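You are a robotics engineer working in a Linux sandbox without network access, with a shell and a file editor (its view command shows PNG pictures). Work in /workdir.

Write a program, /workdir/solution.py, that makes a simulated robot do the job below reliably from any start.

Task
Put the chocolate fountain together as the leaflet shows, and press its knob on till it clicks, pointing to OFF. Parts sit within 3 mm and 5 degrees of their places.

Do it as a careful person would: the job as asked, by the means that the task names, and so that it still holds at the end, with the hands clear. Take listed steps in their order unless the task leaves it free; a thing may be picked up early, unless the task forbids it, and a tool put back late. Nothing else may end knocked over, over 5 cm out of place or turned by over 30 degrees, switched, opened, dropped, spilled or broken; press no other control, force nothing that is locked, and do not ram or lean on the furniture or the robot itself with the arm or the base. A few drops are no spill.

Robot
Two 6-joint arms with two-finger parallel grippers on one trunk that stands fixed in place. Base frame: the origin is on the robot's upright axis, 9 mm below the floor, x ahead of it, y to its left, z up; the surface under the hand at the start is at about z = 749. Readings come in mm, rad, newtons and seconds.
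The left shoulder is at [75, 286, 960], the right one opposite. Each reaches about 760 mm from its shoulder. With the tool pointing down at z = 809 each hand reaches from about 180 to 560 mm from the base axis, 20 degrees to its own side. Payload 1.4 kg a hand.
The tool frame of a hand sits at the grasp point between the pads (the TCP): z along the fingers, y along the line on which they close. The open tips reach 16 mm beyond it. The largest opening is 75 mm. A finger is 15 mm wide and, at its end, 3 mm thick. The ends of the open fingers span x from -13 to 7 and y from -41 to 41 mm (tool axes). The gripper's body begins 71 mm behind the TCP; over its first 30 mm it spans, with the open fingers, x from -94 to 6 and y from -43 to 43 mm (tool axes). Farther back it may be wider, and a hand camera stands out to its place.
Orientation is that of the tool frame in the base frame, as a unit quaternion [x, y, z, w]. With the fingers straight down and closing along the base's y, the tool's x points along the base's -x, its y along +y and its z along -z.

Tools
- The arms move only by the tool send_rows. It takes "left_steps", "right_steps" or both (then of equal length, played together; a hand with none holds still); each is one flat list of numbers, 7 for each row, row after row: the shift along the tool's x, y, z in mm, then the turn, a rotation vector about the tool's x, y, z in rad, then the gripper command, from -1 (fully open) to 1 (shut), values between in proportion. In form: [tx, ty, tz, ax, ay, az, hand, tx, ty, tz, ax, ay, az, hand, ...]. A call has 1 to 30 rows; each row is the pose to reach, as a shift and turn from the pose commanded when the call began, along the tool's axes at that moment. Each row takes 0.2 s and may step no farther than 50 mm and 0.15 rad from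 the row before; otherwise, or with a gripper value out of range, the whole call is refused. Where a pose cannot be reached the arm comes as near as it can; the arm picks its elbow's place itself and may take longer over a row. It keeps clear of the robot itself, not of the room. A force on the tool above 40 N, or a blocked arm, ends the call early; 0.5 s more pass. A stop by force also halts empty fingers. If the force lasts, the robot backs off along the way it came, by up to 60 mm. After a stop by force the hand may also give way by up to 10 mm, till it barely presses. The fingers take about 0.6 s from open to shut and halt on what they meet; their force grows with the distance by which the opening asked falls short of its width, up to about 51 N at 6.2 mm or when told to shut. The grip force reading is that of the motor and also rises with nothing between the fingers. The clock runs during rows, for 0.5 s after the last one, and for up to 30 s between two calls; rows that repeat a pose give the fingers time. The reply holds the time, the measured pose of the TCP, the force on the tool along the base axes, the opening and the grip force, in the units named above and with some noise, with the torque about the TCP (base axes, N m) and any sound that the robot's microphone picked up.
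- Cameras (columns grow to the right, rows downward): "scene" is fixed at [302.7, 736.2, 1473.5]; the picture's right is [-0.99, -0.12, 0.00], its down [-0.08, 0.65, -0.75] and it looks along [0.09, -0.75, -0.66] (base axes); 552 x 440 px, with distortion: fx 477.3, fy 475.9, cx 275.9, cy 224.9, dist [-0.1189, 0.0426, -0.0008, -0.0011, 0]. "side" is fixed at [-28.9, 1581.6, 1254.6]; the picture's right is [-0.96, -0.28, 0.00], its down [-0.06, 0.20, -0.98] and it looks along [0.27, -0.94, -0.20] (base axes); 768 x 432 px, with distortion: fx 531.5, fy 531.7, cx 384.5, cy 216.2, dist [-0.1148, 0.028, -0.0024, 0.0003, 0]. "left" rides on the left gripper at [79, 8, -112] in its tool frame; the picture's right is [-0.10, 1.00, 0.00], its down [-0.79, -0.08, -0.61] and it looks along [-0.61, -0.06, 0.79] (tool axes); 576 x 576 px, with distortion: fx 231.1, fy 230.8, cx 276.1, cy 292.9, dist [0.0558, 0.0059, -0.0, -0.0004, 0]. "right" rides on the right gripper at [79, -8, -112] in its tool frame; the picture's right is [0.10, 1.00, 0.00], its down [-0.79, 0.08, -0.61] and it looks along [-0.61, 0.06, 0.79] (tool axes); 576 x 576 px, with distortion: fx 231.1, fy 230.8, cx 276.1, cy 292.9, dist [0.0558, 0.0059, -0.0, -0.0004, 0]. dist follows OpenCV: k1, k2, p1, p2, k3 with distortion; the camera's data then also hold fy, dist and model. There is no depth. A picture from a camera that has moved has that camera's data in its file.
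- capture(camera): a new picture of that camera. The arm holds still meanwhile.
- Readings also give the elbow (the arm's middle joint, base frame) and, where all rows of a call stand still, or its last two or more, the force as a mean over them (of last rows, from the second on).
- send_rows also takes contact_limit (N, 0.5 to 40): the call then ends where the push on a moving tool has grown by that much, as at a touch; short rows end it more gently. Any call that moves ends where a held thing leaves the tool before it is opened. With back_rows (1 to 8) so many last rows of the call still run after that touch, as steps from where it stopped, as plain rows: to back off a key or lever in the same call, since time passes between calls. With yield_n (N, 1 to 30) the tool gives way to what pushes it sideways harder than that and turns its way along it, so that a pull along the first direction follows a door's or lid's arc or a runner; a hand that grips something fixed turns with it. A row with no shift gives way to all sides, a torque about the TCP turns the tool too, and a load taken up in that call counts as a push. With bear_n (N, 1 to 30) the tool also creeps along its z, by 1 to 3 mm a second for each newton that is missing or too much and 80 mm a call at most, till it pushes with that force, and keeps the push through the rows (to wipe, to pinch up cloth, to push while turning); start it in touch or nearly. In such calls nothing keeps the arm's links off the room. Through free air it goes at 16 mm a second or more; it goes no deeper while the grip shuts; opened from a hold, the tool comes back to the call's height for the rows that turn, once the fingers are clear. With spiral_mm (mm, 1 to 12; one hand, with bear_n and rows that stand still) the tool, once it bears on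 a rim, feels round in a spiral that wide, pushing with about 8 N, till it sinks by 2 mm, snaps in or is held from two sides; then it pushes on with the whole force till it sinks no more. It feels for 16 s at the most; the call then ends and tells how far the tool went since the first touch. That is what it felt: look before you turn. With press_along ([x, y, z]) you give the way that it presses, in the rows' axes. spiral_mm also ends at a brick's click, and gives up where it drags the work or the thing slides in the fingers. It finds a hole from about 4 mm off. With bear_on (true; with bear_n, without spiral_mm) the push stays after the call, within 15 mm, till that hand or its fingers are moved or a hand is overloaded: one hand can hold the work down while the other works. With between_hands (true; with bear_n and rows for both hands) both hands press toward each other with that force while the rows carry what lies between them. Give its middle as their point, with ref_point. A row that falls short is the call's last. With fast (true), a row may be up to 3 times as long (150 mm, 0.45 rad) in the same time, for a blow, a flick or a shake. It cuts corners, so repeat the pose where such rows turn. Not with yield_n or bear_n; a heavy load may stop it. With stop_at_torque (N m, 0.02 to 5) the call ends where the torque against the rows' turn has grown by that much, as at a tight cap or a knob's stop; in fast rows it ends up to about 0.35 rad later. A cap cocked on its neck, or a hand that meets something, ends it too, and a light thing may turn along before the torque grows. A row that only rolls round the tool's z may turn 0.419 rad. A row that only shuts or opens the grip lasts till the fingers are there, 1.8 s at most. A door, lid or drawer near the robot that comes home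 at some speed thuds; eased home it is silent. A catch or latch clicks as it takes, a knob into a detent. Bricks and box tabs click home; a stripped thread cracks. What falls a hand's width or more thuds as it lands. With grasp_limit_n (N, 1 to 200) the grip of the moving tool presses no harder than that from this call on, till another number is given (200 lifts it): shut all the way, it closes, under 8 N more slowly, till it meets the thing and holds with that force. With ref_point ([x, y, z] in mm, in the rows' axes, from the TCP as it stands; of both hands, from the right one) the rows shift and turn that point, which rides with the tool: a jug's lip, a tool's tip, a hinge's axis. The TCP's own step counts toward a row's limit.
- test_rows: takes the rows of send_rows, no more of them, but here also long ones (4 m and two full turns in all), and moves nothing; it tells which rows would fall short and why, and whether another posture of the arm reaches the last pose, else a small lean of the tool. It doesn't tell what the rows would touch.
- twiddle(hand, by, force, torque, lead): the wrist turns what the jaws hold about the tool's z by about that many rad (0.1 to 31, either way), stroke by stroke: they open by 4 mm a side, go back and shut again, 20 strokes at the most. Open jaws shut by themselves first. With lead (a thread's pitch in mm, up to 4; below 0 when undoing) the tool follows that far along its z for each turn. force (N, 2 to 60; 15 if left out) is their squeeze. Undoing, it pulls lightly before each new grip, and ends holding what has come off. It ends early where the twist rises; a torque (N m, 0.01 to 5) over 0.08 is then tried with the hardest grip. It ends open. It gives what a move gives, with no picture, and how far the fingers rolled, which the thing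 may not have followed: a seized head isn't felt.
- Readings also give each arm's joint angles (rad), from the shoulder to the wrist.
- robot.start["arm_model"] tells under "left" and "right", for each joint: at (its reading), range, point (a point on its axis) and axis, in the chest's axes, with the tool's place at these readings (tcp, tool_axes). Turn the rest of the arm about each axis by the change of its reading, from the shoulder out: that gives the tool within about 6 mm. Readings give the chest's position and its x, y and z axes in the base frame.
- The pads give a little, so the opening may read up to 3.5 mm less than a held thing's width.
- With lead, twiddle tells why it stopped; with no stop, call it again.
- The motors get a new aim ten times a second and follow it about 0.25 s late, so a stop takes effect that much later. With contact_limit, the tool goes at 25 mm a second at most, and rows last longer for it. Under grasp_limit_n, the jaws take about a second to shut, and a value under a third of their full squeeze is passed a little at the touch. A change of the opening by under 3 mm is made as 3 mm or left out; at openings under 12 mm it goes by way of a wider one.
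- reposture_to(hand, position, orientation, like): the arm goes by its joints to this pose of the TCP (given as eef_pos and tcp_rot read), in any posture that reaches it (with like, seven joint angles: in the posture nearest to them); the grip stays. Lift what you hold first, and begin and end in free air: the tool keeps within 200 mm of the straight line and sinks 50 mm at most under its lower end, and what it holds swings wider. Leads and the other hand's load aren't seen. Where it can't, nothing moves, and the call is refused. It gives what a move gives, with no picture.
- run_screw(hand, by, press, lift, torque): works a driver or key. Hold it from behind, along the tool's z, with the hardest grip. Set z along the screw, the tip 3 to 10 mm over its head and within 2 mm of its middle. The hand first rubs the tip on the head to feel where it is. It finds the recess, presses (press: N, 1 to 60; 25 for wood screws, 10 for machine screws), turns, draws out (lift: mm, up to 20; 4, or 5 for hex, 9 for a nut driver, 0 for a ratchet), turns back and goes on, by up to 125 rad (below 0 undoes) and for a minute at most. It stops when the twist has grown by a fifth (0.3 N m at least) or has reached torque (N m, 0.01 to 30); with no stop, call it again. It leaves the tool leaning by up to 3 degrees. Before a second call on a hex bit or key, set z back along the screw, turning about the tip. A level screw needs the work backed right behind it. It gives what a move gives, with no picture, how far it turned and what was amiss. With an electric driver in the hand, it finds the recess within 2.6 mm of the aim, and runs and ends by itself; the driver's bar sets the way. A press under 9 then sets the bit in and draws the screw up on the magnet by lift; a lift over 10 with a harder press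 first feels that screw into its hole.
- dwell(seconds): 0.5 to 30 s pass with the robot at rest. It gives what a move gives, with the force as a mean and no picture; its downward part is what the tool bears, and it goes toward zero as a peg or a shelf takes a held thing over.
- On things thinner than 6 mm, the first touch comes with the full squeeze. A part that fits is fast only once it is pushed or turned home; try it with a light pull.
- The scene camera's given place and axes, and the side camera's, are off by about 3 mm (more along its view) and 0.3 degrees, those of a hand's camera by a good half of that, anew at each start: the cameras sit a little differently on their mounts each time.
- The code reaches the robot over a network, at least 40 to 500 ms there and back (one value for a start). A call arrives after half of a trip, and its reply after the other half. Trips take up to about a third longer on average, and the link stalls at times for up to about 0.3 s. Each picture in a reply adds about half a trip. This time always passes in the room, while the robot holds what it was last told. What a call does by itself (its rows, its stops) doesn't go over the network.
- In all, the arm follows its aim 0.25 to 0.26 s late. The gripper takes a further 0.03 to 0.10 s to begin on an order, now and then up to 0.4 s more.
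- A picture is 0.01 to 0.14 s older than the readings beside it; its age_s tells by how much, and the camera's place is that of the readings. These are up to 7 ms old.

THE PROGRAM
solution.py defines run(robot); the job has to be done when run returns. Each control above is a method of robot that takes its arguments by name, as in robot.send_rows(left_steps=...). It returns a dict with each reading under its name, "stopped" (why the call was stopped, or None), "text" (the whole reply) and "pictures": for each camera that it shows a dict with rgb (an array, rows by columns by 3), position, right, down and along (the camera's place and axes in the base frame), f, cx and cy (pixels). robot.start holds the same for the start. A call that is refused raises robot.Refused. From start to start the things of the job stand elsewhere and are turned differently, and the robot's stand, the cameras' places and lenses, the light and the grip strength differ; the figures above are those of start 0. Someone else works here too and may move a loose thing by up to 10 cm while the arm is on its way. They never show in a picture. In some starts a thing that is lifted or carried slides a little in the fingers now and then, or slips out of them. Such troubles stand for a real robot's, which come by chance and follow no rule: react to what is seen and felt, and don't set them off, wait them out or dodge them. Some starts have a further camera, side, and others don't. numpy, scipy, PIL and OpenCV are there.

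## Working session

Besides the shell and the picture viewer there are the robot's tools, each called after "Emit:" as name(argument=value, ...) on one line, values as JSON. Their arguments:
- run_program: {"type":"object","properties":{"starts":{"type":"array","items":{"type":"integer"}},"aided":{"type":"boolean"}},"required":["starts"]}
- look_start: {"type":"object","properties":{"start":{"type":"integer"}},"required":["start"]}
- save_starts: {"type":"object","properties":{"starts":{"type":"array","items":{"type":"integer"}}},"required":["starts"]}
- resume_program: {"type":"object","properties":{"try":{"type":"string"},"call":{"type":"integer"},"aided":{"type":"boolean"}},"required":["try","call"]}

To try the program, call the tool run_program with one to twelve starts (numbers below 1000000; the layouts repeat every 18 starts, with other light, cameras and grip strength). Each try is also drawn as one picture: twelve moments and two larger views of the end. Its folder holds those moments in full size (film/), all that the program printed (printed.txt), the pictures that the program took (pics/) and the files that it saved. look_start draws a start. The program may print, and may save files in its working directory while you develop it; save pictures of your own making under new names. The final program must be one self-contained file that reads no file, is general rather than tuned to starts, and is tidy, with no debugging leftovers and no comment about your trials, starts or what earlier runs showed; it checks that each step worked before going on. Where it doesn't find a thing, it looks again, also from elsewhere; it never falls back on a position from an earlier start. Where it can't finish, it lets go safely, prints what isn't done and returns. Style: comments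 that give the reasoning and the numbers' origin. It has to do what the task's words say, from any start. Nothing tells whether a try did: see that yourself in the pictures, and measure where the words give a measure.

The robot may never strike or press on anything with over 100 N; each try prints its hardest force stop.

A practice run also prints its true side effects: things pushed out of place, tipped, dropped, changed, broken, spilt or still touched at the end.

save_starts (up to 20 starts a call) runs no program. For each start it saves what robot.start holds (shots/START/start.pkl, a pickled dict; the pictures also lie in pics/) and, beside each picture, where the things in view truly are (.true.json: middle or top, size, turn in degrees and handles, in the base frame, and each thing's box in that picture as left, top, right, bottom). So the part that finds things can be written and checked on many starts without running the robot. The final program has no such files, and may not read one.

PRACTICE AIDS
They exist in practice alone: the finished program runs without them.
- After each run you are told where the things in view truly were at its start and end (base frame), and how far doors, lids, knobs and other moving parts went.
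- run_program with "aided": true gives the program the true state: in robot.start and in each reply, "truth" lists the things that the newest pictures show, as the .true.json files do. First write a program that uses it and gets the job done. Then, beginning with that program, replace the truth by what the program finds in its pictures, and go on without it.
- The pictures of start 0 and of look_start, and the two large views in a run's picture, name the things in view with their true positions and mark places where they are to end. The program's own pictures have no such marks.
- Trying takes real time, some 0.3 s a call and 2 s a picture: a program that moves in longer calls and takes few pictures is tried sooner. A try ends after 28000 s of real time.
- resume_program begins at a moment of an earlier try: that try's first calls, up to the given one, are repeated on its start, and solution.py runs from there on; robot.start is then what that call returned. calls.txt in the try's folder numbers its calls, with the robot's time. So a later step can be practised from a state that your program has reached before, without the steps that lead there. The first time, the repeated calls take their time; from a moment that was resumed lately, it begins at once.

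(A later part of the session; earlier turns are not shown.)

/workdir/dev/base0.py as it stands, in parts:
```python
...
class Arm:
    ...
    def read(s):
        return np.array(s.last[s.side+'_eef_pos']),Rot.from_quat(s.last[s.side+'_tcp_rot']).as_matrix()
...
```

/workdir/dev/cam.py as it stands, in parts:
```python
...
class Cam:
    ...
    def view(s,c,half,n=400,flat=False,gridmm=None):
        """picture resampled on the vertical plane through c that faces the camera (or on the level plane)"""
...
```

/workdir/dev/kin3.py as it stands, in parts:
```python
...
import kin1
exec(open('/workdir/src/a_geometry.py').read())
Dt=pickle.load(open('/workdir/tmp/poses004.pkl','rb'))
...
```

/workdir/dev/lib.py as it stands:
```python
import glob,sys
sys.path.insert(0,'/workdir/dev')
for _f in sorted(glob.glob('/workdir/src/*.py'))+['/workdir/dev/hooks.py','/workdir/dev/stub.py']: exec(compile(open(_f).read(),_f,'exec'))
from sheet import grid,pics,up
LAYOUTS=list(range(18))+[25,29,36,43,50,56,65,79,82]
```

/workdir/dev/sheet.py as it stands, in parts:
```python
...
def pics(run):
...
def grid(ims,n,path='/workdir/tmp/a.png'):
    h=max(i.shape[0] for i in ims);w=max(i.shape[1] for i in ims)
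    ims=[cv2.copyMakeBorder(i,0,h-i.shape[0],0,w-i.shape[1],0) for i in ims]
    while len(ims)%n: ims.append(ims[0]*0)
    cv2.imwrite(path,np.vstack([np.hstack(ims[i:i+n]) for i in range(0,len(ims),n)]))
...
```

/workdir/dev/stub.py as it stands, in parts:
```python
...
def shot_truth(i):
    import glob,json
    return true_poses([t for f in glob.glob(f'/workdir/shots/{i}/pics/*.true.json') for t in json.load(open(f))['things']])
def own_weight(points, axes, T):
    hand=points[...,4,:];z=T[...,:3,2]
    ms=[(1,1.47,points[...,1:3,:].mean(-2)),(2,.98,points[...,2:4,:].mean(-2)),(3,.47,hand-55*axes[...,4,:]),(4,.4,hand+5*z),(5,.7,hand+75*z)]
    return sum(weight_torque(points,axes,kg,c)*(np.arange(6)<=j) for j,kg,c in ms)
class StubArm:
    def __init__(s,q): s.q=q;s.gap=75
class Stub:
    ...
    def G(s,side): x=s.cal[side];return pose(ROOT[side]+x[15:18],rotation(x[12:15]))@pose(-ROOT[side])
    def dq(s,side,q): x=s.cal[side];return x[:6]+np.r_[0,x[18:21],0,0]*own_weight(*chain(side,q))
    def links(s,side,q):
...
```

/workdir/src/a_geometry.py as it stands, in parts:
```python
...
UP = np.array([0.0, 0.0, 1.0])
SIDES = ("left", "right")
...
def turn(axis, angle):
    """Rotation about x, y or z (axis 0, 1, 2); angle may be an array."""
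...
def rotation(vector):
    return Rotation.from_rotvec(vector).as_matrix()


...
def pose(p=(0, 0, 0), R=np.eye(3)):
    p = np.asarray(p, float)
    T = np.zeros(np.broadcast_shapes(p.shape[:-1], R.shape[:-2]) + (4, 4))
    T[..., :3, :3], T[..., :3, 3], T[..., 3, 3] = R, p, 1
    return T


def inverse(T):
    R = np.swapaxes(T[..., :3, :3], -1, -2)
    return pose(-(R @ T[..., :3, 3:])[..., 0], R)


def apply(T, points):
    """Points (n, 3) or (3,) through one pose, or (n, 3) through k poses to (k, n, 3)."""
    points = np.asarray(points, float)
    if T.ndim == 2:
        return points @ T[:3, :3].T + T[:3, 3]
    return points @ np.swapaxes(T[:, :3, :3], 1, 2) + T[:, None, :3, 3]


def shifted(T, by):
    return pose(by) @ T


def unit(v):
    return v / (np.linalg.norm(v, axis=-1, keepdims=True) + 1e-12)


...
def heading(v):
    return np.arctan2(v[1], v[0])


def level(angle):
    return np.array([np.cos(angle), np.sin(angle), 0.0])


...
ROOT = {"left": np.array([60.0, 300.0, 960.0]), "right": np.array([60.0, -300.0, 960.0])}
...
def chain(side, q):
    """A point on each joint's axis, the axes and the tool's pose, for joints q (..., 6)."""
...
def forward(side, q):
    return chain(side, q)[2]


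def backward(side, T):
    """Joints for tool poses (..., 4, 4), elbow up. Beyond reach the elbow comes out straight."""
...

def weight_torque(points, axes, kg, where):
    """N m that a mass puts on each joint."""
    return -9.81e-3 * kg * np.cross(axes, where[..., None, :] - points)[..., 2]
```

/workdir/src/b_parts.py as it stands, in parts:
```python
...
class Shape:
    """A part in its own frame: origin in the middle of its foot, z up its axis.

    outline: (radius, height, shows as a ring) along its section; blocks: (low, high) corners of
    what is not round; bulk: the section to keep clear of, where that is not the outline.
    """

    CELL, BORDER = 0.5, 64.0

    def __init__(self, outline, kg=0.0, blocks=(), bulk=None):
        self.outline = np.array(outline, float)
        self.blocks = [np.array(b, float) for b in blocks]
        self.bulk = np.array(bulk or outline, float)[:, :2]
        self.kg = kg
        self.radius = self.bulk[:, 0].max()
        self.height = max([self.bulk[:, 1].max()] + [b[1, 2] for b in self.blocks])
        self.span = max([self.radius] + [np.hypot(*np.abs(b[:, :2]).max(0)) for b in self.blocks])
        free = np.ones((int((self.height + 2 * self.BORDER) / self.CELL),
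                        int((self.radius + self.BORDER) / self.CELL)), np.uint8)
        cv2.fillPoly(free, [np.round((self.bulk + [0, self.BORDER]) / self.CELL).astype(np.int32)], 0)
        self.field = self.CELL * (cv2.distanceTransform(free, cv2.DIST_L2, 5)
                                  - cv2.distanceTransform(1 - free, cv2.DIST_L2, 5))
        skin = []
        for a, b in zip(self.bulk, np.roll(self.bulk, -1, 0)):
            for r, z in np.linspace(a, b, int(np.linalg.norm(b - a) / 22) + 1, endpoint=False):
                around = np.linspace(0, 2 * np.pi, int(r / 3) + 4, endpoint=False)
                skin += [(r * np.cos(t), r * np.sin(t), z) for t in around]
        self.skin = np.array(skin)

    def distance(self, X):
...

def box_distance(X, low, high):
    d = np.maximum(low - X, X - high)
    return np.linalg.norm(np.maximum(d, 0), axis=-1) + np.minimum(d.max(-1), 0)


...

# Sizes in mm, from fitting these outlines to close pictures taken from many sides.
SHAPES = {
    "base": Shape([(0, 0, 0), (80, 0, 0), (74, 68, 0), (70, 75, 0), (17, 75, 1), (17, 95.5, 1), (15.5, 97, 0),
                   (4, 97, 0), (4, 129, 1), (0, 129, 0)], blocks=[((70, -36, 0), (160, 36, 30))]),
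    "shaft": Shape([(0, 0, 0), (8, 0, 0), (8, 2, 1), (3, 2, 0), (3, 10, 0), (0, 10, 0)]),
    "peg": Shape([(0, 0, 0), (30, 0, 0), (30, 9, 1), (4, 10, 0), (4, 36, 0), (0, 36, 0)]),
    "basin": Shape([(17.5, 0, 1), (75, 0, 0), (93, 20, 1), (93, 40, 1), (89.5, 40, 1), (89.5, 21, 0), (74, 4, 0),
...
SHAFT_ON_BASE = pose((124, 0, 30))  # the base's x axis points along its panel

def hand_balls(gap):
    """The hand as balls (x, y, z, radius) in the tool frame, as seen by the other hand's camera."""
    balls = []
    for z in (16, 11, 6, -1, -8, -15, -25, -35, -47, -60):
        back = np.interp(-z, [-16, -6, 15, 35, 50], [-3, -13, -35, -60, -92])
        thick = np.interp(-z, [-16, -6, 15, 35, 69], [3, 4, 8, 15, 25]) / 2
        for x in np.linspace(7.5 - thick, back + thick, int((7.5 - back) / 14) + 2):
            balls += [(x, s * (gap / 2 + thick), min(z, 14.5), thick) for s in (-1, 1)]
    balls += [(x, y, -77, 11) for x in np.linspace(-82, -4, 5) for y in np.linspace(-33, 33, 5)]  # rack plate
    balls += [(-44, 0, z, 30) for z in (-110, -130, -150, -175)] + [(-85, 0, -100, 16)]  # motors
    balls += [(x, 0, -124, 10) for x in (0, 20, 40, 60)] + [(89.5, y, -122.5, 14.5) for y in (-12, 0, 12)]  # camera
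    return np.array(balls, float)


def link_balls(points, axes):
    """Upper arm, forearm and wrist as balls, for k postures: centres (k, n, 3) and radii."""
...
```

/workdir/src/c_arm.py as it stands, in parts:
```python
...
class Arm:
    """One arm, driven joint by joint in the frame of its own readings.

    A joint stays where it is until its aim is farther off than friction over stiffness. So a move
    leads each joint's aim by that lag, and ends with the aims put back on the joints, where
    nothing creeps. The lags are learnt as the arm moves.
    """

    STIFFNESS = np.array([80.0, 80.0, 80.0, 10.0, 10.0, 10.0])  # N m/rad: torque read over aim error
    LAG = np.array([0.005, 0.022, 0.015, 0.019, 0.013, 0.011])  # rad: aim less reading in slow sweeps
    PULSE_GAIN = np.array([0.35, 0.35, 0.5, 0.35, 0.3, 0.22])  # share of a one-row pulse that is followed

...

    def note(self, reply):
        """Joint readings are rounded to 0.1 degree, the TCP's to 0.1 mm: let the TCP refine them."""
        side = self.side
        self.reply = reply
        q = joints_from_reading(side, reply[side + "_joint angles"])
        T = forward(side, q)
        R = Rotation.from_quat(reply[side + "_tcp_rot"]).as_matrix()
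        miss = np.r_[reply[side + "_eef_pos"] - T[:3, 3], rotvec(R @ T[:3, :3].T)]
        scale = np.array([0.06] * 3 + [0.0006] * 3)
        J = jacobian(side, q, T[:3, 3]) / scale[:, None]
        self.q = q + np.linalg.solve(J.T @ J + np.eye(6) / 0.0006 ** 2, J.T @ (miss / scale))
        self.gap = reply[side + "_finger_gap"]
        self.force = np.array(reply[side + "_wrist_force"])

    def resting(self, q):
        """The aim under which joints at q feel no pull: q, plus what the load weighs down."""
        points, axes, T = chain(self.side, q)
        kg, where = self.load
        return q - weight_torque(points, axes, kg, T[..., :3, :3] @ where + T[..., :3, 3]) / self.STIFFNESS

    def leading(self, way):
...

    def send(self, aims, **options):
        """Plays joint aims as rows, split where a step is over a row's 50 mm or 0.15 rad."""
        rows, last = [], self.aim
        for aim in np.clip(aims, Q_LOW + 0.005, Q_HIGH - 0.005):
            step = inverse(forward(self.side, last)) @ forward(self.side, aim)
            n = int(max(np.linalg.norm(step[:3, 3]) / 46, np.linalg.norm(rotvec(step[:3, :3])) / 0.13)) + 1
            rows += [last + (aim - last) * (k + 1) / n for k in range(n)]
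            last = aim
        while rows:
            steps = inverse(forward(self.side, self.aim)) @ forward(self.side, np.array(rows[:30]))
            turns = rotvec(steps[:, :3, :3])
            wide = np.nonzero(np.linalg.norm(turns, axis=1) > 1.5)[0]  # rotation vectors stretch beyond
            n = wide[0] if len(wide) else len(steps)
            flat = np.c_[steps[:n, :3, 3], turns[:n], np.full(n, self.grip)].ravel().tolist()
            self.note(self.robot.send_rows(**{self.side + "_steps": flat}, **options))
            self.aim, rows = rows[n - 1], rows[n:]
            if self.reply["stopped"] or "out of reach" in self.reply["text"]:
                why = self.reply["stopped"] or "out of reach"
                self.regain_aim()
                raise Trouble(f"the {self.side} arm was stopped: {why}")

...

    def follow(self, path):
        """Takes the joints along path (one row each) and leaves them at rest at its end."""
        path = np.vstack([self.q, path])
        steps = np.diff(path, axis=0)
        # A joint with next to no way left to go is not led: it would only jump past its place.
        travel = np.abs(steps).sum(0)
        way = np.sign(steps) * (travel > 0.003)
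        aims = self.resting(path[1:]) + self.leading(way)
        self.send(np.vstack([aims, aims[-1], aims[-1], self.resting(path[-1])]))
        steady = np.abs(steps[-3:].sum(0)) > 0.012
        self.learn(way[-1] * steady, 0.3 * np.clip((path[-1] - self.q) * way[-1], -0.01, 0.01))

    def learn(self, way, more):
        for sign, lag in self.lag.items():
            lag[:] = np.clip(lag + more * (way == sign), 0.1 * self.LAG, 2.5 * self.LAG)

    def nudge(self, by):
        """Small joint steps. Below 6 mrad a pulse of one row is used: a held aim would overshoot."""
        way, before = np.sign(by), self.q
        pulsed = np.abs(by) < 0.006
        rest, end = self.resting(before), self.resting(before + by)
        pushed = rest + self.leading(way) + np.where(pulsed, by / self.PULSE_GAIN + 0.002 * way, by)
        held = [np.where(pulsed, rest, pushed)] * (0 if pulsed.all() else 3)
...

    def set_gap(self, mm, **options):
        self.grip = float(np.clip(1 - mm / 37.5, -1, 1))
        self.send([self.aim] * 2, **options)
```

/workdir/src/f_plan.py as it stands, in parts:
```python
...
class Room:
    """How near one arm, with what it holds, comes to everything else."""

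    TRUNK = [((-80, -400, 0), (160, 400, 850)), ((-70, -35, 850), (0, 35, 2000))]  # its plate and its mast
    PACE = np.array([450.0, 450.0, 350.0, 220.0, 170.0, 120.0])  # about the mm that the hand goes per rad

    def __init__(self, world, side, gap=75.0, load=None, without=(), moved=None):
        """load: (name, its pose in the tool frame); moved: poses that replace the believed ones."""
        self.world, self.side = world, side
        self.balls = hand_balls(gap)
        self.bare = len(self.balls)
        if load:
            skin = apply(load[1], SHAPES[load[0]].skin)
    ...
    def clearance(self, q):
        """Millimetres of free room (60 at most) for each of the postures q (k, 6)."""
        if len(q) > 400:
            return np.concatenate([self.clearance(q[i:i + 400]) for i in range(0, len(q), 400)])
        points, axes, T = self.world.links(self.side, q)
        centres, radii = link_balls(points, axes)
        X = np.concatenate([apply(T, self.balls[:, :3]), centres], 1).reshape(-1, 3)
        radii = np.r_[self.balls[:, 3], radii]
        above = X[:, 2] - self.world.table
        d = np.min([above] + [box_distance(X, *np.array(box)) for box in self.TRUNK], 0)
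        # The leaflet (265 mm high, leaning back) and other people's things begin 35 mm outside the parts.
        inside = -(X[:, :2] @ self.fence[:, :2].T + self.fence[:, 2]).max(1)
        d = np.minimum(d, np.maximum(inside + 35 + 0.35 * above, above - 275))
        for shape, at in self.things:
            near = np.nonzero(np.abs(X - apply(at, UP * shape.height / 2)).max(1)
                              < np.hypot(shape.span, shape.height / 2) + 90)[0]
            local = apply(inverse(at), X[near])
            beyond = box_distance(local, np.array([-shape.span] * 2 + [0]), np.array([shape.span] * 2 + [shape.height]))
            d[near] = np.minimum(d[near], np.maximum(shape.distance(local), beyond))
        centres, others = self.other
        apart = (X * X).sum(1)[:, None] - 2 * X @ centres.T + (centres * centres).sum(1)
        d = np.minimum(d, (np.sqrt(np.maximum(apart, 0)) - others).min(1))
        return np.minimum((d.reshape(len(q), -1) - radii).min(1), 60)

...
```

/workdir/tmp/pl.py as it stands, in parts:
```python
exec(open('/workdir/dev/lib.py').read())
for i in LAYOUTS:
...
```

```bash
cd /workdir
cat > src/d_world.py <<'EOF'
# ---------------------------------------------------------------- what is believed to be where

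class World:
    """A Kalman filter over a tree of frames: table, parts, cameras and the two arms.

    The hands are up to 6 degrees from where they are read, so every picture also calibrates the
    arm that took it: its mount, each joint's offset, its sag under weight, and its play, which is
    drawn afresh whenever the joint moves. A frame has six unknowns: a shift and a turn away from
    its anchor, both along its parent's axes.
    """

    PLAY = np.array([0.002, 0.001, 0.001, 0.002, 0.0025, 0.0025])  # rad left over once the rest is fitted

    def __init__(self, arms, pictures):
        self.arms = arms
        self.x, self.P = np.zeros(0), np.zeros((0, 0))
        self.slot, self.parent, self.anchor = {}, {}, {}
        self.travelled = {side: np.zeros(6) for side in SIDES}
        self.covered = [(x, y) for x in (-80, 160) for y in (-400, 400)]
        self.put("table", None, pose(740 * UP), [0, 0, 10, 0, 0, 0])
        for side in SIDES:
            self.put(side + " root", None, pose(ROOT[side]), [10, 8, 8, 0.012, 0.02, 0.005])
            self.reset(side + " offsets", [0.02, 0.02, 0.03, 0.06, 0.06, 0.04])
            self.reset(side + " sag", [0, 0.0007, 0.001, 0.004, 0.004, 0.004])
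            self.x[self.slot[side + " sag"]] = [0, 0.001, 0.0005, 0.008, 0.008, 0.008]  # rad for each N m
            self.reset(side + " play", self.PLAY)
            mount = inverse(forward(side, arms[side].q)) @ camera_pose(pictures[side])
            self.put(side + " camera", side, mount, [1.2] * 3 + [0.003] * 3)
        for name in set(pictures) - set(SIDES):
            self.put(name + " camera", None, camera_pose(pictures[name]), [3] * 3 + [0.005] * 3)

    def reset(self, name, doubt):
        if name not in self.slot:
            self.slot[name] = slice(len(self.x), len(self.x) + 6)
            self.x, self.P = np.pad(self.x, (0, 6)), np.pad(self.P, (0, 6))
        s = self.slot[name]
        self.x[s] = self.P[s] = self.P[:, s] = 0
        self.loosen(name, doubt)

    def loosen(self, name, doubt):
        self.P[self.slot[name], self.slot[name]] += np.diag(np.square(doubt))

    def put(self, name, parent, at, doubt):
        self.parent[name], self.anchor[name] = parent, at
        self.reset(name, doubt)

    def forget(self, name):
        for child in [c for c, parent in self.parent.items() if parent == name]:
            self.forget(child)
        self.parent.pop(name, None)

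    def renew_play(self, arms):
        for side in SIDES:
            s = self.slot[side + " play"]
            kept = np.exp(-np.abs(arms[side].travelled - self.travelled[side]) / 0.01)
            self.travelled[side] = arms[side].travelled
            self.x[s] *= kept
            self.P[s] *= kept[:, None]
            self.P[:, s] *= kept
            self.loosen(side + " play", self.PLAY * np.sqrt(1 - kept ** 2))

    def local(self, name):
        x, at = self.x[self.slot[name]], self.anchor[name]
        return pose(at[:3, 3] + x[:3], rotation(x[3:]) @ at[:3, :3])

    def frame(self, name, arms=None):
        """A frame's pose, and its motion (shift at the origin, turn) for each unknown: 6 x n."""
        if name is None:
            return np.eye(4), np.zeros((6, len(self.x)))
        if name in SIDES:
            arm = (arms or self.arms)[name]
            A = self.frame(name + " root")[1]
            points, axes, T = self.links(name, arm.q, arm.load)
            motion = np.vstack([np.cross(points, axes).T, axes.T])
            A[:, self.slot[name + " offsets"]] = A[:, self.slot[name + " play"]] = motion
            A[:, self.slot[name + " sag"]] = motion * joint_loads(name, arm.q, arm.load)
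            return T, A
        above, A = self.frame(self.parent[name], arms)
        T, R = above @ self.local(name), above[:3, :3]
        A[:, self.slot[name]] = np.block([[R, np.cross(T[:3, 3], R.T).T], [0 * R, R]])
        return T, A

    def where(self, name):
        return self.frame(name)[0]

    def mount(self, side):
        return self.local(side + " camera")

    def parts(self):
        return [name for name in SHAPES if name in self.parent]

    def poses(self):
        return {name: self.where(name) for name in self.parts()}

    def fence(self):
        """The sides of the patch of table on which parts have been seen."""
        for name, T in self.poses().items():
            if self.parent[name] == "table":
                self.covered = np.vstack([self.covered, apply(T, SHAPES[name].skin)[:, :2]])
        hull = ConvexHull(self.covered)
        self.covered = hull.points[hull.vertices]
        return hull.equations

    def joint_error(self, side, q, load=None):
        offsets, sag, play = (self.x[self.slot[side + kind]] for kind in (" offsets", " sag", " play"))
        return offsets + play + sag * joint_loads(side, q, load or self.arms[side].load)

    def links(self, side, q, load=None):
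        """Like chain, but where the arm truly is when its joints read q."""
        points, axes, T = chain(side, q + self.joint_error(side, q, load))
        G = self.local(side + " root") @ pose(-ROOT[side])
        return apply(G, points), axes @ G[:3, :3].T, G @ T

    def joints(self, side, T):
        """What the joints have to read for the tool to be truly at T."""
        true = backward(side, pose(ROOT[side]) @ inverse(self.local(side + " root")) @ T)
        q = true - self.joint_error(side, true - self.x[self.slot[side + " offsets"]])
        return true - self.joint_error(side, q)


def camera_pose(picture):
    axes = np.array([picture["right"], picture["down"], picture["along"]], float).T
    return pose(picture["position"], Rotation.from_matrix(axes).as_matrix())
EOF
cat > src/e_vision.py <<'EOF'
# ---------------------------------------------------------------- matching outlines to pictures
# The parts are mirror steel and take on the colours of the room, so only their edges are used.

def edge_field(image, blur):
    """Per pixel, strength (0 to 1) times the cosine and sine of twice the gradient's direction."""
    gx, gy = cv2.Sobel(image, -1, 1, 0, scale=0.125), cv2.Sobel(image, -1, 0, 1, scale=0.125)
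    xx, yy, xy = (cv2.transform(a * b, np.ones((1, 3))) for a, b in ((gx, gx), (gy, gy), (gx, gy)))
    total = xx + yy + 0.025 ** 2  # wood grain and camera noise stay under this gradient
    return cv2.GaussianBlur(np.dstack([(xx - yy) / total, 2 * xy / total]), (0, 0), blur)


def sample(image, uv, how=cv2.INTER_LINEAR):
    uv = np.clip(uv, -9, 9999).astype(np.float32)
    return cv2.remap(image, uv[..., 0], uv[..., 1], how)


def doubled(normals):
    return np.stack([normals[..., 0] ** 2 - normals[..., 1] ** 2, 2 * normals[..., 0] * normals[..., 1]], -1)


class View:
    """One picture, with the arms as they stood when it was taken."""

    def __init__(self, world, camera, picture):
        self.world, self.camera = world, camera
        self.arms = {side: copy.copy(arm) for side, arm in world.arms.items()}
        self.focal = np.array([picture["f"], picture.get("fy", picture["f"])])
        self.centre = np.array([picture["cx"], picture["cy"]])
        self.dist = picture.get("dist", [0] * 5)
        rgb = np.asarray(picture["rgb"], np.float32)[:365 if camera in SIDES else None]  # then comes the hand's body
        self.image = cv2.GaussianBlur(np.sqrt(rgb / 255), (0, 0), 0.6)
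        self.fields = {}

    def eye(self):
        return self.world.frame(self.camera + " camera", self.arms)[0]

    def field(self, blur):
        if blur not in self.fields:
            self.fields[blur] = edge_field(self.image, blur)
        return self.fields[blur]

    def project(self, X, eye):
        Y = (X - eye[:3, 3].astype(X.dtype)) @ eye[:3, :3].astype(X.dtype)
        depth = np.maximum(Y[..., 2], 0.3 * np.hypot(Y[..., 0], Y[..., 1]) + 1e-6)
        x, y = Y[..., 0] / depth, Y[..., 1] / depth
        k1, k2, p1, p2, k3 = self.dist
        r = np.minimum(x * x + y * y, 3.2 if self.camera in SIDES else 1)  # the lens model ends at the corners
        g = 1 + r * (k1 + r * (k2 + r * k3))
        return np.stack([x * g + 2 * p1 * x * y + p2 * (r + 2 * x * x),
                         y * g + p1 * (r + 2 * y * y) + 2 * p2 * x * y], -1) * self.focal + self.centre

    def within(self, uv):
        return ((uv > 4) & (uv < np.array(self.image.shape[1::-1]) - 5)).all(-1)

    def robot_solids(self):
        """What of the robot can get in the way: convex pieces (as planes) and balls."""
        solids, balls = [box_planes(*np.array(box)) for box in TRUNK], []
        for side, arm in self.arms.items():
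            points, axes, T = self.world.links(side, arm.q[None])
            solids += [planes @ inverse(T[0]) for planes in hand_planes(arm.gap)]
            if side != self.camera:
                centres, radii = link_balls(points, axes)
                balls += [np.c_[centres[0], radii], np.c_[apply(T[0], WRIST_BALLS[:, :3]), WRIST_BALLS[:, 3] + 4]]
        return solids, np.vstack(balls)

    def covers(self):
        return (*self.robot_solids(), {name: self.world.frame(name, self.arms)[0] for name in self.world.parts()})

    def outline(self, name, T, eye, covers):
        """The edge points of a part at T that show: in its own frame, in the picture, and their normals there."""
        shape, at = SHAPES[name], eye[:3, 3]
        X, along, trust = shape.edges(apply(inverse(T), at), self.focal[0])
        W = apply(T, X)
        uv = self.project(W, eye)
        ok = np.nonzero(self.within(uv))[0]
        solids, balls, parts = covers
        for planes in solids:
            ok = ok[~behind_planes(W[ok], at, planes)]
        ok = ok[(ray_distance(W[ok], at, balls[:, :3]) > balls[:, 3]).all(1)]
        for other, U in parts.items():
            body = SHAPES[other]
            if other != name and (ray_distance(W[ok], at, U[None, :3, 3]) < np.hypot(body.span, body.height)).any():
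                ok = ok[~body.hides(apply(inverse(U), W[ok]), apply(inverse(U), at))]
        tangent = unit(self.project(apply(T, X[ok] + 0.1 * along[ok]), eye) - uv[ok])
        return X[ok], uv[ok], tangent[:, ::-1] * [-1, 1], trust[ok]

    def agreement(self, uv, normals, blur=0.6):
        """For each of k sets of points (k, n, 2): how well the picture's edges run through them, up to 1."""
        return (sample(self.field(blur), uv) * doubled(normals).astype(np.float32)).sum(2).mean(1)

    def nearest_edges(self, uv, normals, reach):
        """The edge nearest to each point along its normal, and how clear it is (0 to 1)."""
        t = np.arange(-reach - 1, reach + 1.01, 0.25)
        line, along = uv[:, None] + t[:, None] * normals[:, None], (normals[:, ::-1] * [1, -1])[:, None]
        colours = sum(sample(self.image, line + k * along, cv2.INTER_CUBIC) for k in (-1, 0, 1)) / 3
        step, t = np.linalg.norm(colours[:, 4:] - colours[:, :-4], axis=2), t[3:-3]
        before, here, after = step[:, :-2], step[:, 1:-1], step[:, 2:]
        merit = ((here > before) & (here >= after)) * np.minimum(here, 0.08) * np.exp(-1.4 * (t / reach) ** 2)
        best = np.arange(len(uv)), merit.argmax(1)
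        a, b, c = before[best], here[best], after[best]
        found = uv + (t[best[1]] + 0.25 * np.clip(0.5 * (a - c) / (a - 2 * b + c - 1e-9), -1, 1))[:, None] * normals
        parallel = (unit(sample(self.field(0.6), found[None])[0]) * doubled(normals)).sum(1) > 0.6
        return found, np.clip((b - 0.015) / 0.04, 0, 1) * parallel * (merit[best] > 0)

    def relative(self, name):
        """How a part moves against the camera for each unknown."""
        return self.world.frame(name, self.arms)[1] - self.world.frame(self.camera + " camera", self.arms)[1]

    def search(self, names):
        """Where these parts may be several pixels from their believed places, shifts the belief to the
        best match among thousands of guesses, drawn ever closer round the best ones."""
        world, eye, covers = self.world, self.eye(), self.covers()
        outlines = {name: self.outline(name, covers[2][name], eye, covers) for name in names}
        if sum(len(o[0]) for o in outlines.values()) < 12:
            return
        rng = np.random.default_rng(0)
        W = np.vstack([apply(covers[2][name], o[0]) for name, o in outlines.items()])
        some = rng.permutation(len(W))[:220]
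        W, normals = W[some], np.vstack([o[2] for o in outlines.values()])[some]
        B, pivot = self.relative(max(names, key=lambda name: len(outlines[name][0]))), W.mean(0)
        B[:3] += np.cross(B[3:].T, pivot).T
        spread = np.linalg.cholesky(B @ world.P @ B.T + 1e-12 * np.eye(6))

        def pixels(guesses):
            moves = guesses @ spread.T
            return self.project(apply(pose(pivot + moves[:, :3], rotation(moves[:, 3:])), W - pivot).astype(np.float32), eye)

        doubt = np.sqrt(((pixels(np.eye(6)) - pixels(np.zeros((1, 6)))) ** 2).sum((0, 2)).mean())
        if doubt < 1.5:
            return
        count = int(np.clip(100 * doubt, 300, 1200))
        guesses = np.vstack([np.zeros(6), rng.normal(size=(3 * count, 6))])
        for stage, blur in enumerate([b for b in (5, 4, 3, 3, 2, 2, 1.3) if b < doubt / 1.5] + [1.3, 0.6]):
            merit = self.agreement(pixels(guesses), normals, blur) * np.exp(-0.006 * (guesses ** 2).sum(1))
            best = guesses[np.argsort(-merit)[:25]]
            guesses = np.vstack([best, best[rng.integers(0, 25, count)] + 0.6 * (
                best[rng.integers(0, 25, count)] - best[rng.integers(0, 25, count)]) * rng.random((count, 1))
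                + rng.normal(size=(count, 6)) * 0.35 * 0.7 ** stage * rng.random((count, 1))])
        world.x = world.x + world.P @ B.T @ np.linalg.solve(spread.T, best[0])

    def absorb(self, groups=(), weight=1.0):
        """Corrects the belief by this picture. Gives, for each part in sight, the share of its edge
        points that were found and their number. groups: lists of parts to search for first."""
        world = self.world
        world.renew_play(self.arms)
        believed, names = world.x.copy(), world.parts()
        for group in groups:
            self.search(group)
        for reach in (3.5, 2.2, 1.5, 1.5):
            eye, covers, matches, seen = self.eye(), self.covers(), {}, {}
            for name in names:
                X, uv, normals, trust = self.outline(name, covers[2][name], eye, covers)
                if len(X) >= 8:
                    found, clear = self.nearest_edges(uv, normals, reach)
                    share = np.average(clear * (np.linalg.norm(found - uv, axis=1) < 0.8 * reach), weights=trust)
                    seen[name] = share, len(X)
                    if share > 0.25:
                        matches[name] = X, found, normals, clear * trust ** 2
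            names = list(seen)
            for _ in range(3):
                H, g = self.evidence(matches, reach / 2.5)
                blend = np.eye(len(g)) + weight * world.P @ H
                world.x = world.x + np.linalg.solve(blend, weight * world.P @ g + believed - world.x)
        P = np.linalg.solve(blend, world.P)
        world.P = (P + P.T) / 2
        return seen

    def evidence(self, matches, scatter):
        """The normal equations that the matched edge points give for the unknowns."""
        world = self.world
        eye, C = world.frame(self.camera + " camera", self.arms)
        H, g = np.zeros_like(world.P), np.zeros_like(world.x)
        for name, (X, found, normals, clear) in matches.items():
            T, A = world.frame(name, self.arms)
            W = apply(T, X)
            uv = self.project(W + 0.01 * np.eye(4, 3)[:, None], eye)
            miss = ((found - uv[3]) * normals).sum(1)
            slope = ((uv[:3] - uv[3]) * normals).sum(2).T / 0.01
            J = np.c_[slope, np.cross(W, slope)]
            # An edge is good to 0.4 pixels, but neighbours err together: a part counts as 20 points at most.
            w = clear / (1 + (miss / scatter) ** 2) ** 2 / 0.4 ** 2 * min(1, 20 / (clear.sum() + 1))
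            H += (A - C).T @ (J.T * w @ J) @ (A - C)
            g += (A - C).T @ (J.T @ (w * miss))
        return H, g
EOF
python3 - <<'EOF'
s=open('/workdir/src/b_parts.py').read()
s=s.replace('''    outline: (radius, height, shows as a ring) along''','''    outline: (radius, height, how sharp a ring it shows there) along''')
s=s.replace('''        self.skin = np.array(skin)
''','''        self.skin = np.array(skin + [corner for b in self.blocks for corner in itertools.product(*b.T)])
        self.lines = [np.array(pair) for b in self.blocks for pair in itertools.combinations(itertools.product(*b.T), 2)
                      if np.count_nonzero(np.subtract(*pair)) == 1]
''')
s=s.replace('''

def box_distance(''','''
    def hides(self, X, eye):
        """Which points lie behind the part for an eye (all in the part's frame)."""
        d = unit(eye - X)[:, None] + 1e-9
        x, y, z = (X[:, None, i] for i in range(3))
        (r0, z0), (r1, z1) = self.outline[:-1, :2].T, self.outline[1:, :2].T
        flat = z0 == z1
        t = (z0 - z) / d[..., 2]
        r = np.hypot(x + t * d[..., 0], y + t * d[..., 1])
        hit = flat & (t > 0.3) & ((r - r0) * (r - r1) < 0)
        # Every other stretch of the outline is a cone; the ray meets it where a t^2 + 2 b t + c = 0.
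        taper = (r1 - r0) / (z1 - z0 + flat)
        radius, growth = r0 + taper * (z - z0), taper * d[..., 2]
        a = d[..., 0] ** 2 + d[..., 1] ** 2 - growth ** 2
        b = x * d[..., 0] + y * d[..., 1] - radius * growth
        square = b * b - a * (x * x + y * y - radius ** 2)
        for sign in (-1, 1):
            t = (sign * np.sqrt(np.maximum(square, 0)) - b) / a
            hit |= ~flat & (square > 1e-3) & (t > 0.3) & ((z + t * d[..., 2] - z0) * (z + t * d[..., 2] - z1) <= 0)
        return np.any([hit.any(1)] + [behind_planes(X, eye, box_planes(*b)) for b in self.blocks], 0)

    def edges(self, eye, focal):
        """Points some 4 pixels apart on the edges that an eye sees, their directions, and their sharpness."""
        pitch = 4 * np.linalg.norm(eye) / focal
        off_axis, X, along, trust = np.hypot(*eye[:2]), [], [], []
        lines = [(a, b, 1.0) for a, b in self.lines]
        for (r, z, sharp), (r1, z1, _) in zip(self.outline, np.roll(self.outline, -1, 0)):
            if sharp:
                ring = turn(2, np.linspace(0, 2 * np.pi, int(np.clip(2 * np.pi * r / pitch, 10, 70)), endpoint=False))
                X += [r * ring[..., 0] + z * UP]
                along += [ring[..., 1]]
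                trust += [sharp] * len(ring)
            graze = (r + (r1 - r) / max(z1 - z, 1e-9) * (eye[2] - z)) / off_axis
            if z1 > z + 5 and abs(graze) < 1:  # a wall, seen edge-on at two places
                for out in (level(heading(eye) + sign * np.arccos(graze)) for sign in (-1, 1)):
                    lines.append((r * out + z * UP, r1 * out + z1 * UP, 1.0))
        for a, b, sharp in lines:
            n = int(np.clip(np.linalg.norm(np.cross(b - a, unit(eye - a))) / pitch, 1, 14))
            X += [a + (np.arange(n)[:, None] + 0.5) / n * (b - a)]
            along += [np.tile(unit(b - a), (n, 1))]
            trust += [sharp] * n
        shown = ~self.hides(np.vstack(X), eye)
        return np.vstack(X)[shown], np.vstack(along)[shown], np.array(trust)[shown]


def box_planes(low, high):
    return np.block([[np.eye(3), -high[:, None]], [-np.eye(3), low[:, None]]])


def behind_planes(X, eye, planes):
    """Which points a convex solid hides from an eye."""
    outside = X @ planes[:, :3].T + planes[:, 3]
    rate = (eye - X) @ planes[:, :3].T + 1e-9
    enters = np.where(rate < 0, -outside / rate, 0.003).max(1)
    return np.maximum(enters, 0.003) < np.where(rate > 0, -outside / rate, 1).min(1)


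def ray_distance(X, eye, centres):
    """How near the line from each point to the eye comes to each centre: (points, centres)."""
    rays, to = X - eye, centres - eye
    length = (rays * rays).sum(1)[:, None]
    t = np.clip(rays @ to.T / length, 0, 1)
    return np.sqrt(np.maximum((to * to).sum(1) - 2 * t * (rays @ to.T) + t * t * length, 0))


def box_distance(''',1)
s=s.replace('''    balls += [(-44, 0, z, 30) for z in (-110, -130, -150, -175)] + [(-85, 0, -100, 16)]  # motors
    balls += [(x, 0, -124, 10) for x in (0, 20, 40, 60)] + [(89.5, y, -122.5, 14.5) for y in (-12, 0, 12)]  # camera
    return np.array(balls, float)
''','''    return np.vstack([balls, WRIST_BALLS])


def hand_planes(gap):
    """The two fingers and the rack plate as convex solids in the tool frame."""
    finger = FINGER @ pose((0, -gap / 2, 0))
    return [finger, finger * [1, -1, 1, 1], box_planes(np.array([-94, -50, -90]), np.array([8, 50, -60]))]
''')
s=s.replace('''

def hand_balls(gap):
    """The hand as balls (x, y, z, radius) in the tool frame, as seen by the other hand's camera."""''','''
# The robot, measured in its own cameras' pictures. The trunk is a plate and a mast.
TRUNK = [((-80, -400, 790), (160, 400, 850)), ((-70, -35, 850), (0, 35, 1500))]
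FINGER = np.unique(ConvexHull([(x, y, z) for z, back, thick in ((17.5, -5, 5), (-50, -94, 23), (-69, -94, 27))
                               for x in (back, 9) for y in (-1, thick)]).equations.round(5), axis=0)
WRIST_BALLS = np.array([(-44, 0, z, 30) for z in (-110, -130, -150, -175)] + [(-85, 0, -100, 16)]  # motors
                       + [(x, 0, -124, 10) for x in (0, 20, 40, 60)]  # the camera's stalk
                       + [(89.5, y, -122.5, 14.5) for y in (-12, 0, 12)])  # the camera


def hand_balls(gap):
    """The hand as balls (x, y, z, radius) in the tool frame."""''')
s=s.replace("(80, 0, 0), (74, 68, 0), (70, 75, 0), (17, 75, 1)","(80, 0, 0.3), (74, 68, 0), (72, 73, 0.3), (68, 75, 0), (17, 75, 1)")
open('/workdir/src/b_parts.py','w').write(s)
s=open('/workdir/src/f_plan.py').read()
s=s.replace("    TRUNK = [((-80, -400, 0), (160, 400, 850)), ((-70, -35, 850), (0, 35, 2000))]  # its plate and its mast\n","").replace("self.TRUNK","TRUNK")
open('/workdir/src/f_plan.py','w').write(s)
s=open('/workdir/src/a_geometry.py').read()
s="import copy\nimport itertools\n\n"+s
s=s[:s.index("def weight_torque")]+'''def joint_loads(side, q, load):
    """N m that the arm's own weight and a load (kg, place in the tool frame) put on each joint."""
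    points, axes, T = chain(side, q)
    hand, along = points[..., 4, :], T[..., :3, 2]
    masses = [(1, 1.47, points[..., 1:3, :].mean(-2)), (2, 0.98, points[..., 2:4, :].mean(-2)),  # usual for such arms
              (3, 0.47, hand - 55 * axes[..., 4, :]), (4, 0.4, hand + 5 * along), (5, 0.7, hand + 75 * along),
              (5, load[0], T[..., :3, :3] @ load[1] + T[..., :3, 3])]
    lever = sum((np.arange(6) <= last)[:, None] * kg * (at[..., None, :] - points) for last, kg, at in masses)
    return 9.81e-3 * (axes[..., 1] * lever[..., 0] - axes[..., 0] * lever[..., 1])
'''
open('/workdir/src/a_geometry.py','w').write(s)

s=open('/workdir/src/c_arm.py').read()
a=s.index('    A joint stays where');b=s.index('    def note(')
s=s[:a]+'''    A joint stays where it is until its aim is farther off than friction over stiffness: its lag.
    So a long move leads each aim by that lag. The last millimetres are made by shaking the aims
    to and fro by a little over the lag, less and less, which leaves each joint in the middle.
    """

    STIFFNESS = np.array([80.0, 80.0, 80.0, 10.0, 10.0, 10.0])  # N m/rad: torque read over aim error
    LAG = np.array([0.005, 0.022, 0.016, 0.019, 0.013, 0.011])  # rad: aim less reading in slow sweeps
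    DROOP = np.array([0, 0.0003, 0.0004, 0.0005, 0, 0])  # rad for each N m of the arm's own weight
    SHAKE = LAG * [1, 1, -1, 1, -1, -1]  # with these signs the joints' swings nearly cancel at the tool
    EMPTY = (0.0, np.zeros(3))

    def __init__(self, robot, side):
        self.robot, self.side = robot, side
        self.note(robot.start)
        self.aim = self.q.copy()
        self.grip = -1.0
        self.load = self.EMPTY  # kg, and where in the tool frame
        self.trim = np.zeros(6)  # what the joints were last seen to hang beyond that
        self.travelled = np.zeros(6)

'''+s[b:]
a=s.index('    def resting(');b=s.index('    def send(')
s=s[:a]+'''    def resting(self, q):
        """The aim under which joints at q feel no pull."""
        own = joint_loads(self.side, q, self.EMPTY)
        return q - self.trim - self.DROOP * own - (joint_loads(self.side, q, self.load) - own) / self.STIFFNESS

'''+s[b:]
a=s.index('    def follow(');b=s.index('    def set_gap(')
s=s[:a]+'''    def follow(self, path):
        """Takes the joints along path (one row each) and leaves them at rest at its end."""
        steps = np.diff(np.vstack([self.q, path]), axis=0)
        travel = np.abs(steps).sum(0)
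        self.travelled = self.travelled + travel
        self.trim = self.trim * np.exp(-travel.max() / 0.5)
        # A joint with next to no way to go is not led: it would only jump past its place.
        aims = self.resting(path) + 0.9 * self.LAG * np.sign(steps) * (travel > 0.003)
        self.send(np.vstack([aims, aims[-1], aims[-1], self.resting(path[-1])]))

    def shake(self, path, joints=1, swings=9, free=True):
        """Shakes the joints along path (two rows each), then lets the shaking die away at its end."""
        size = np.r_[np.full(len(path) - 1, 1.6), np.linspace(1.7, 1.0, swings)]
        path = np.vstack([path] + [path[-1]] * (swings - 1))
        rest = self.resting(path)
        swung = rest + (size * (-1) ** np.arange(len(size))[::-1])[:, None] * self.SHAKE * joints
        self.travelled = self.travelled + np.abs(path[-1] - self.q) + 0.005 * joints
        self.send(np.stack([swung, rest], 1).reshape(-1, 6))
        if free:
            self.trim = self.trim + 0.6 * np.clip(self.q - path[-1], -0.012, 0.012) * joints

'''+s[b:]
open('/workdir/src/c_arm.py','w').write(s)
s=open('/workdir/dev/stub.py').read()
a=s.index('def own_weight');b=s.index('class StubArm')
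s=s[:a]+s[b:]
s=s.replace("own_weight(*chain(side,q))","joint_loads(side,q,Arm.EMPTY)")
s+='''
class FakeRobot:
    def __init__(s,start): s.start=start
def draw(view,sc=1.5,names=None,extra=None,label=''):
    im=cv2.resize((view.image[:,:,::-1]**2*255).astype(np.uint8),None,fx=sc,fy=sc,interpolation=cv2.INTER_CUBIC);eye=view.eye();cov=view.covers()
    for n,T in list(cov[2].items())+(extra or []):
        for u in view.outline(n,T,eye,cov)[1]: cv2.circle(im,tuple(np.round(((u+.5)*sc-.5)*8).astype(int)),7,(255,0,255),-1,cv2.LINE_AA,3)
    im=np.ascontiguousarray(im[::-1,::-1]) if view.camera in SIDES else im
    cv2.putText(im,str(label),(5,22),0,.7,(0,0,255),2);return im
'''
open('/workdir/dev/stub.py','w').write(s)
EOF
cat > tmp/t1.py <<'EOF'
exec(open('/workdir/dev/lib.py').read())
st=pickle.load(open('/workdir/shots/0/start.pkl','rb'));R=FakeRobot(st);arms={s:Arm(R,s) for s in SIDES}
w=World(arms,st['pictures']);W=shot_truth(0)
for n,T in W.items():
    if n=='shaft': w.put(n,'base',SHAFT_ON_BASE,[1,1,1,0,0,0])
    elif n=='auger': w.put(n,'peg',pose(10*UP),[.3,.3,.3,.005,.005,0])
    else: w.put(n,'table',shifted(T,-749*UP),[1,1,.1,.001,.001,.02])
P=pics('004');ims=[];L=pickle.load(open('/workdir/runs/004_start0/log.pkl','rb'));V=[]
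for k,p in enumerate(P[:22]):
    for A in arms.values(): A.note(p['read']);A.travelled=A.travelled+.1
    t=time.time();v=View(w,p['cam'],p);seen=v.absorb([w.parts()]);V.append((v.eye(),p))
    print(k,p['cam'],round(time.time()-t,2),' '.join(f'{n[:2]+n[-2:]}:{a:.2f}/{b}' for n,(a,b) in seen.items()))
    if k in(0,4,9,16,18,20): ims.append(draw(v,1.4,label=k))
for n in w.parts(): print(n,w.where(n)[:3,3]-W[n][:3,3])
for s in SIDES: print([(1000*w.x[w.slot[s+k]]).round(1) for k in(' offsets',' sag')],w.x[w.slot[s+' root']])
grid(ims,2)
EOF
python3 tmp/t1.py
```

```text
0 left 0.38 base:0.59/129 peeg:0.96/26 auer:0.66/32 laer:0.77/47 mebe:0.79/78 meer:0.75/39 shbe:0.77/71 smer:0.89/47 crwn:0.77/68
1 left 0.22 base:0.66/111 peeg:0.82/9 auer:0.43/38 mebe:0.75/36 meer:0.64/50 shbe:0.77/62
2 left 0.15 base:0.63/143 shft:1.00/10 peeg:0.90/21 auer:0.55/39 lobe:0.93/20 laer:0.74/69 mebe:0.79/62 meer:0.64/42 shbe:0.80/57 smer:0.94/63 crwn:0.78/46
3 left 0.16 base:0.57/201 shft:1.00/13 peeg:0.96/24 auer:0.60/34 lobe:0.79/88 laer:0.95/21 mebe:0.91/56 meer:0.76/52 shbe:0.70/54 smer:0.89/32 crwn:0.67/30
4 left 0.16 base:0.67/209 shft:1.00/18 peeg:0.93/28 auer:0.89/24 lobe:0.81/124 laer:0.96/19 mebe:0.91/50 shbe:0.82/28 crwn:0.82/13
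5 left 0.13 base:0.61/98 shft:1.00/11 bain:0.87/92 lobe:0.77/65 smer:0.88/73 knob:0.49/60
6 left 0.12 base:0.66/93 shft:1.00/10 bain:0.68/30 lobe:0.77/91 shbe:0.76/17 smer:0.92/37 knob:0.36/74
7 left 0.15 base:0.63/124 shft:0.67/12 peeg:0.65/11 bain:0.65/64 auer:0.42/31 lobe:0.71/54 laer:0.87/9 meer:0.66/41 shbe:0.68/43 smer:0.79/62 knob:0.28/79
8 left 0.15 base:0.61/149 shft:1.00/11 peeg:0.89/19 bain:0.88/115 auer:0.69/26 lobe:0.82/60 mebe:0.70/15 meer:0.75/13 shbe:0.82/13 smer:0.87/65 crwn:0.62/8 knob:0.42/50
9 left 0.16 base:0.58/127 shft:1.00/10 peeg:0.91/12 bain:1.00/172 auer:0.72/21 smer:0.95/70 knob:0.38/43
10 left 0.1 base:0.53/42 bain:0.98/146 smer:0.95/86
11 left 0.16 base:0.57/115 bain:0.86/208 auer:0.48/18 meer:0.69/21 shbe:0.68/20 smer:0.64/57 crwn:0.55/11 knob:0.38/11
12 left 0.12 base:0.59/89 bain:1.00/30 meer:0.76/17 shbe:0.70/72 smer:0.90/95 crwn:0.70/52
13 left 0.11 base:0.40/34 shbe:0.71/90 smer:0.91/155 crwn:0.70/94
14 left 0.12 base:0.54/115 bain:1.00/42 auer:0.51/25 meer:0.80/34 shbe:0.91/64 smer:0.96/85 crwn:0.70/60
15 right 0.25 base:0.62/30 laer:0.95/150 mebe:0.84/81 meer:1.00/27
16 right 0.26 base:0.71/96 shft:1.00/12 peeg:0.96/23 bain:0.78/49 auer:0.87/38 lobe:0.83/85 laer:0.99/26 mebe:0.81/93 meer:1.00/18 knob:0.28/40
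17 right 0.15 base:0.77/144 shft:1.00/12 peeg:1.00/13 bain:0.88/138 lobe:0.77/80 mebe:0.72/75 shbe:0.75/28 crwn:0.69/61 knob:0.54/31
18 right 0.2 base:0.61/149 shft:1.00/12 bain:0.80/181 lobe:0.83/97 mebe:0.82/60 shbe:0.84/19 crwn:0.68/36
19 right 0.13 base:0.58/114 shft:1.00/10 peeg:0.93/15 bain:0.83/108 lobe:0.80/89 mebe:0.90/98 smer:0.91/11 crwn:0.74/63
20 right 0.14 base:0.68/90 bain:0.82/199 shbe:0.93/15 smer:0.92/47 crwn:1.00/10
21 right 0.16 base:0.08/9 bain:0.78/145 smer:0.87/65
base [-0.05 -0.23 -2.52]
shaft [-0.09  0.16 -2.09]
peg [ 0.26  0.51 -2.56]
basin [ 0.1   0.05 -2.45]
auger [ 0.03  0.25 -2.78]
long tube [-0.57  0.1  -2.47]
large tier [-0.47 -0.77 -2.38]
medium tube [-0.44 -0.05 -2.48]
medium tier [ 0.42 -0.91 -2.43]
short tube [ 0.06  0.6  -2.48]
small tier [ 0.86 -0.03 -2.43]
crown [ 0.03  0.3  -2.5 ]
knob [-0.05  0.43 -2.41]
[array([ -9. ,   2.9,  15.6, -83.4, -37.7,   1.1]), array([ 0. ,  0.9, -0.1,  7.9,  7.9,  8. ])] [-15.68  -2.19   1.21  -0.    -0.02  -0.  ]
[array([ 3.6,  4. , -6.5, 10.9, 23.4,  5.6]), array([0. , 0.5, 1.2, 5.6, 8. , 8. ])] [ 1.44  1.82 -5.39  0.   -0.02  0.  ]
```

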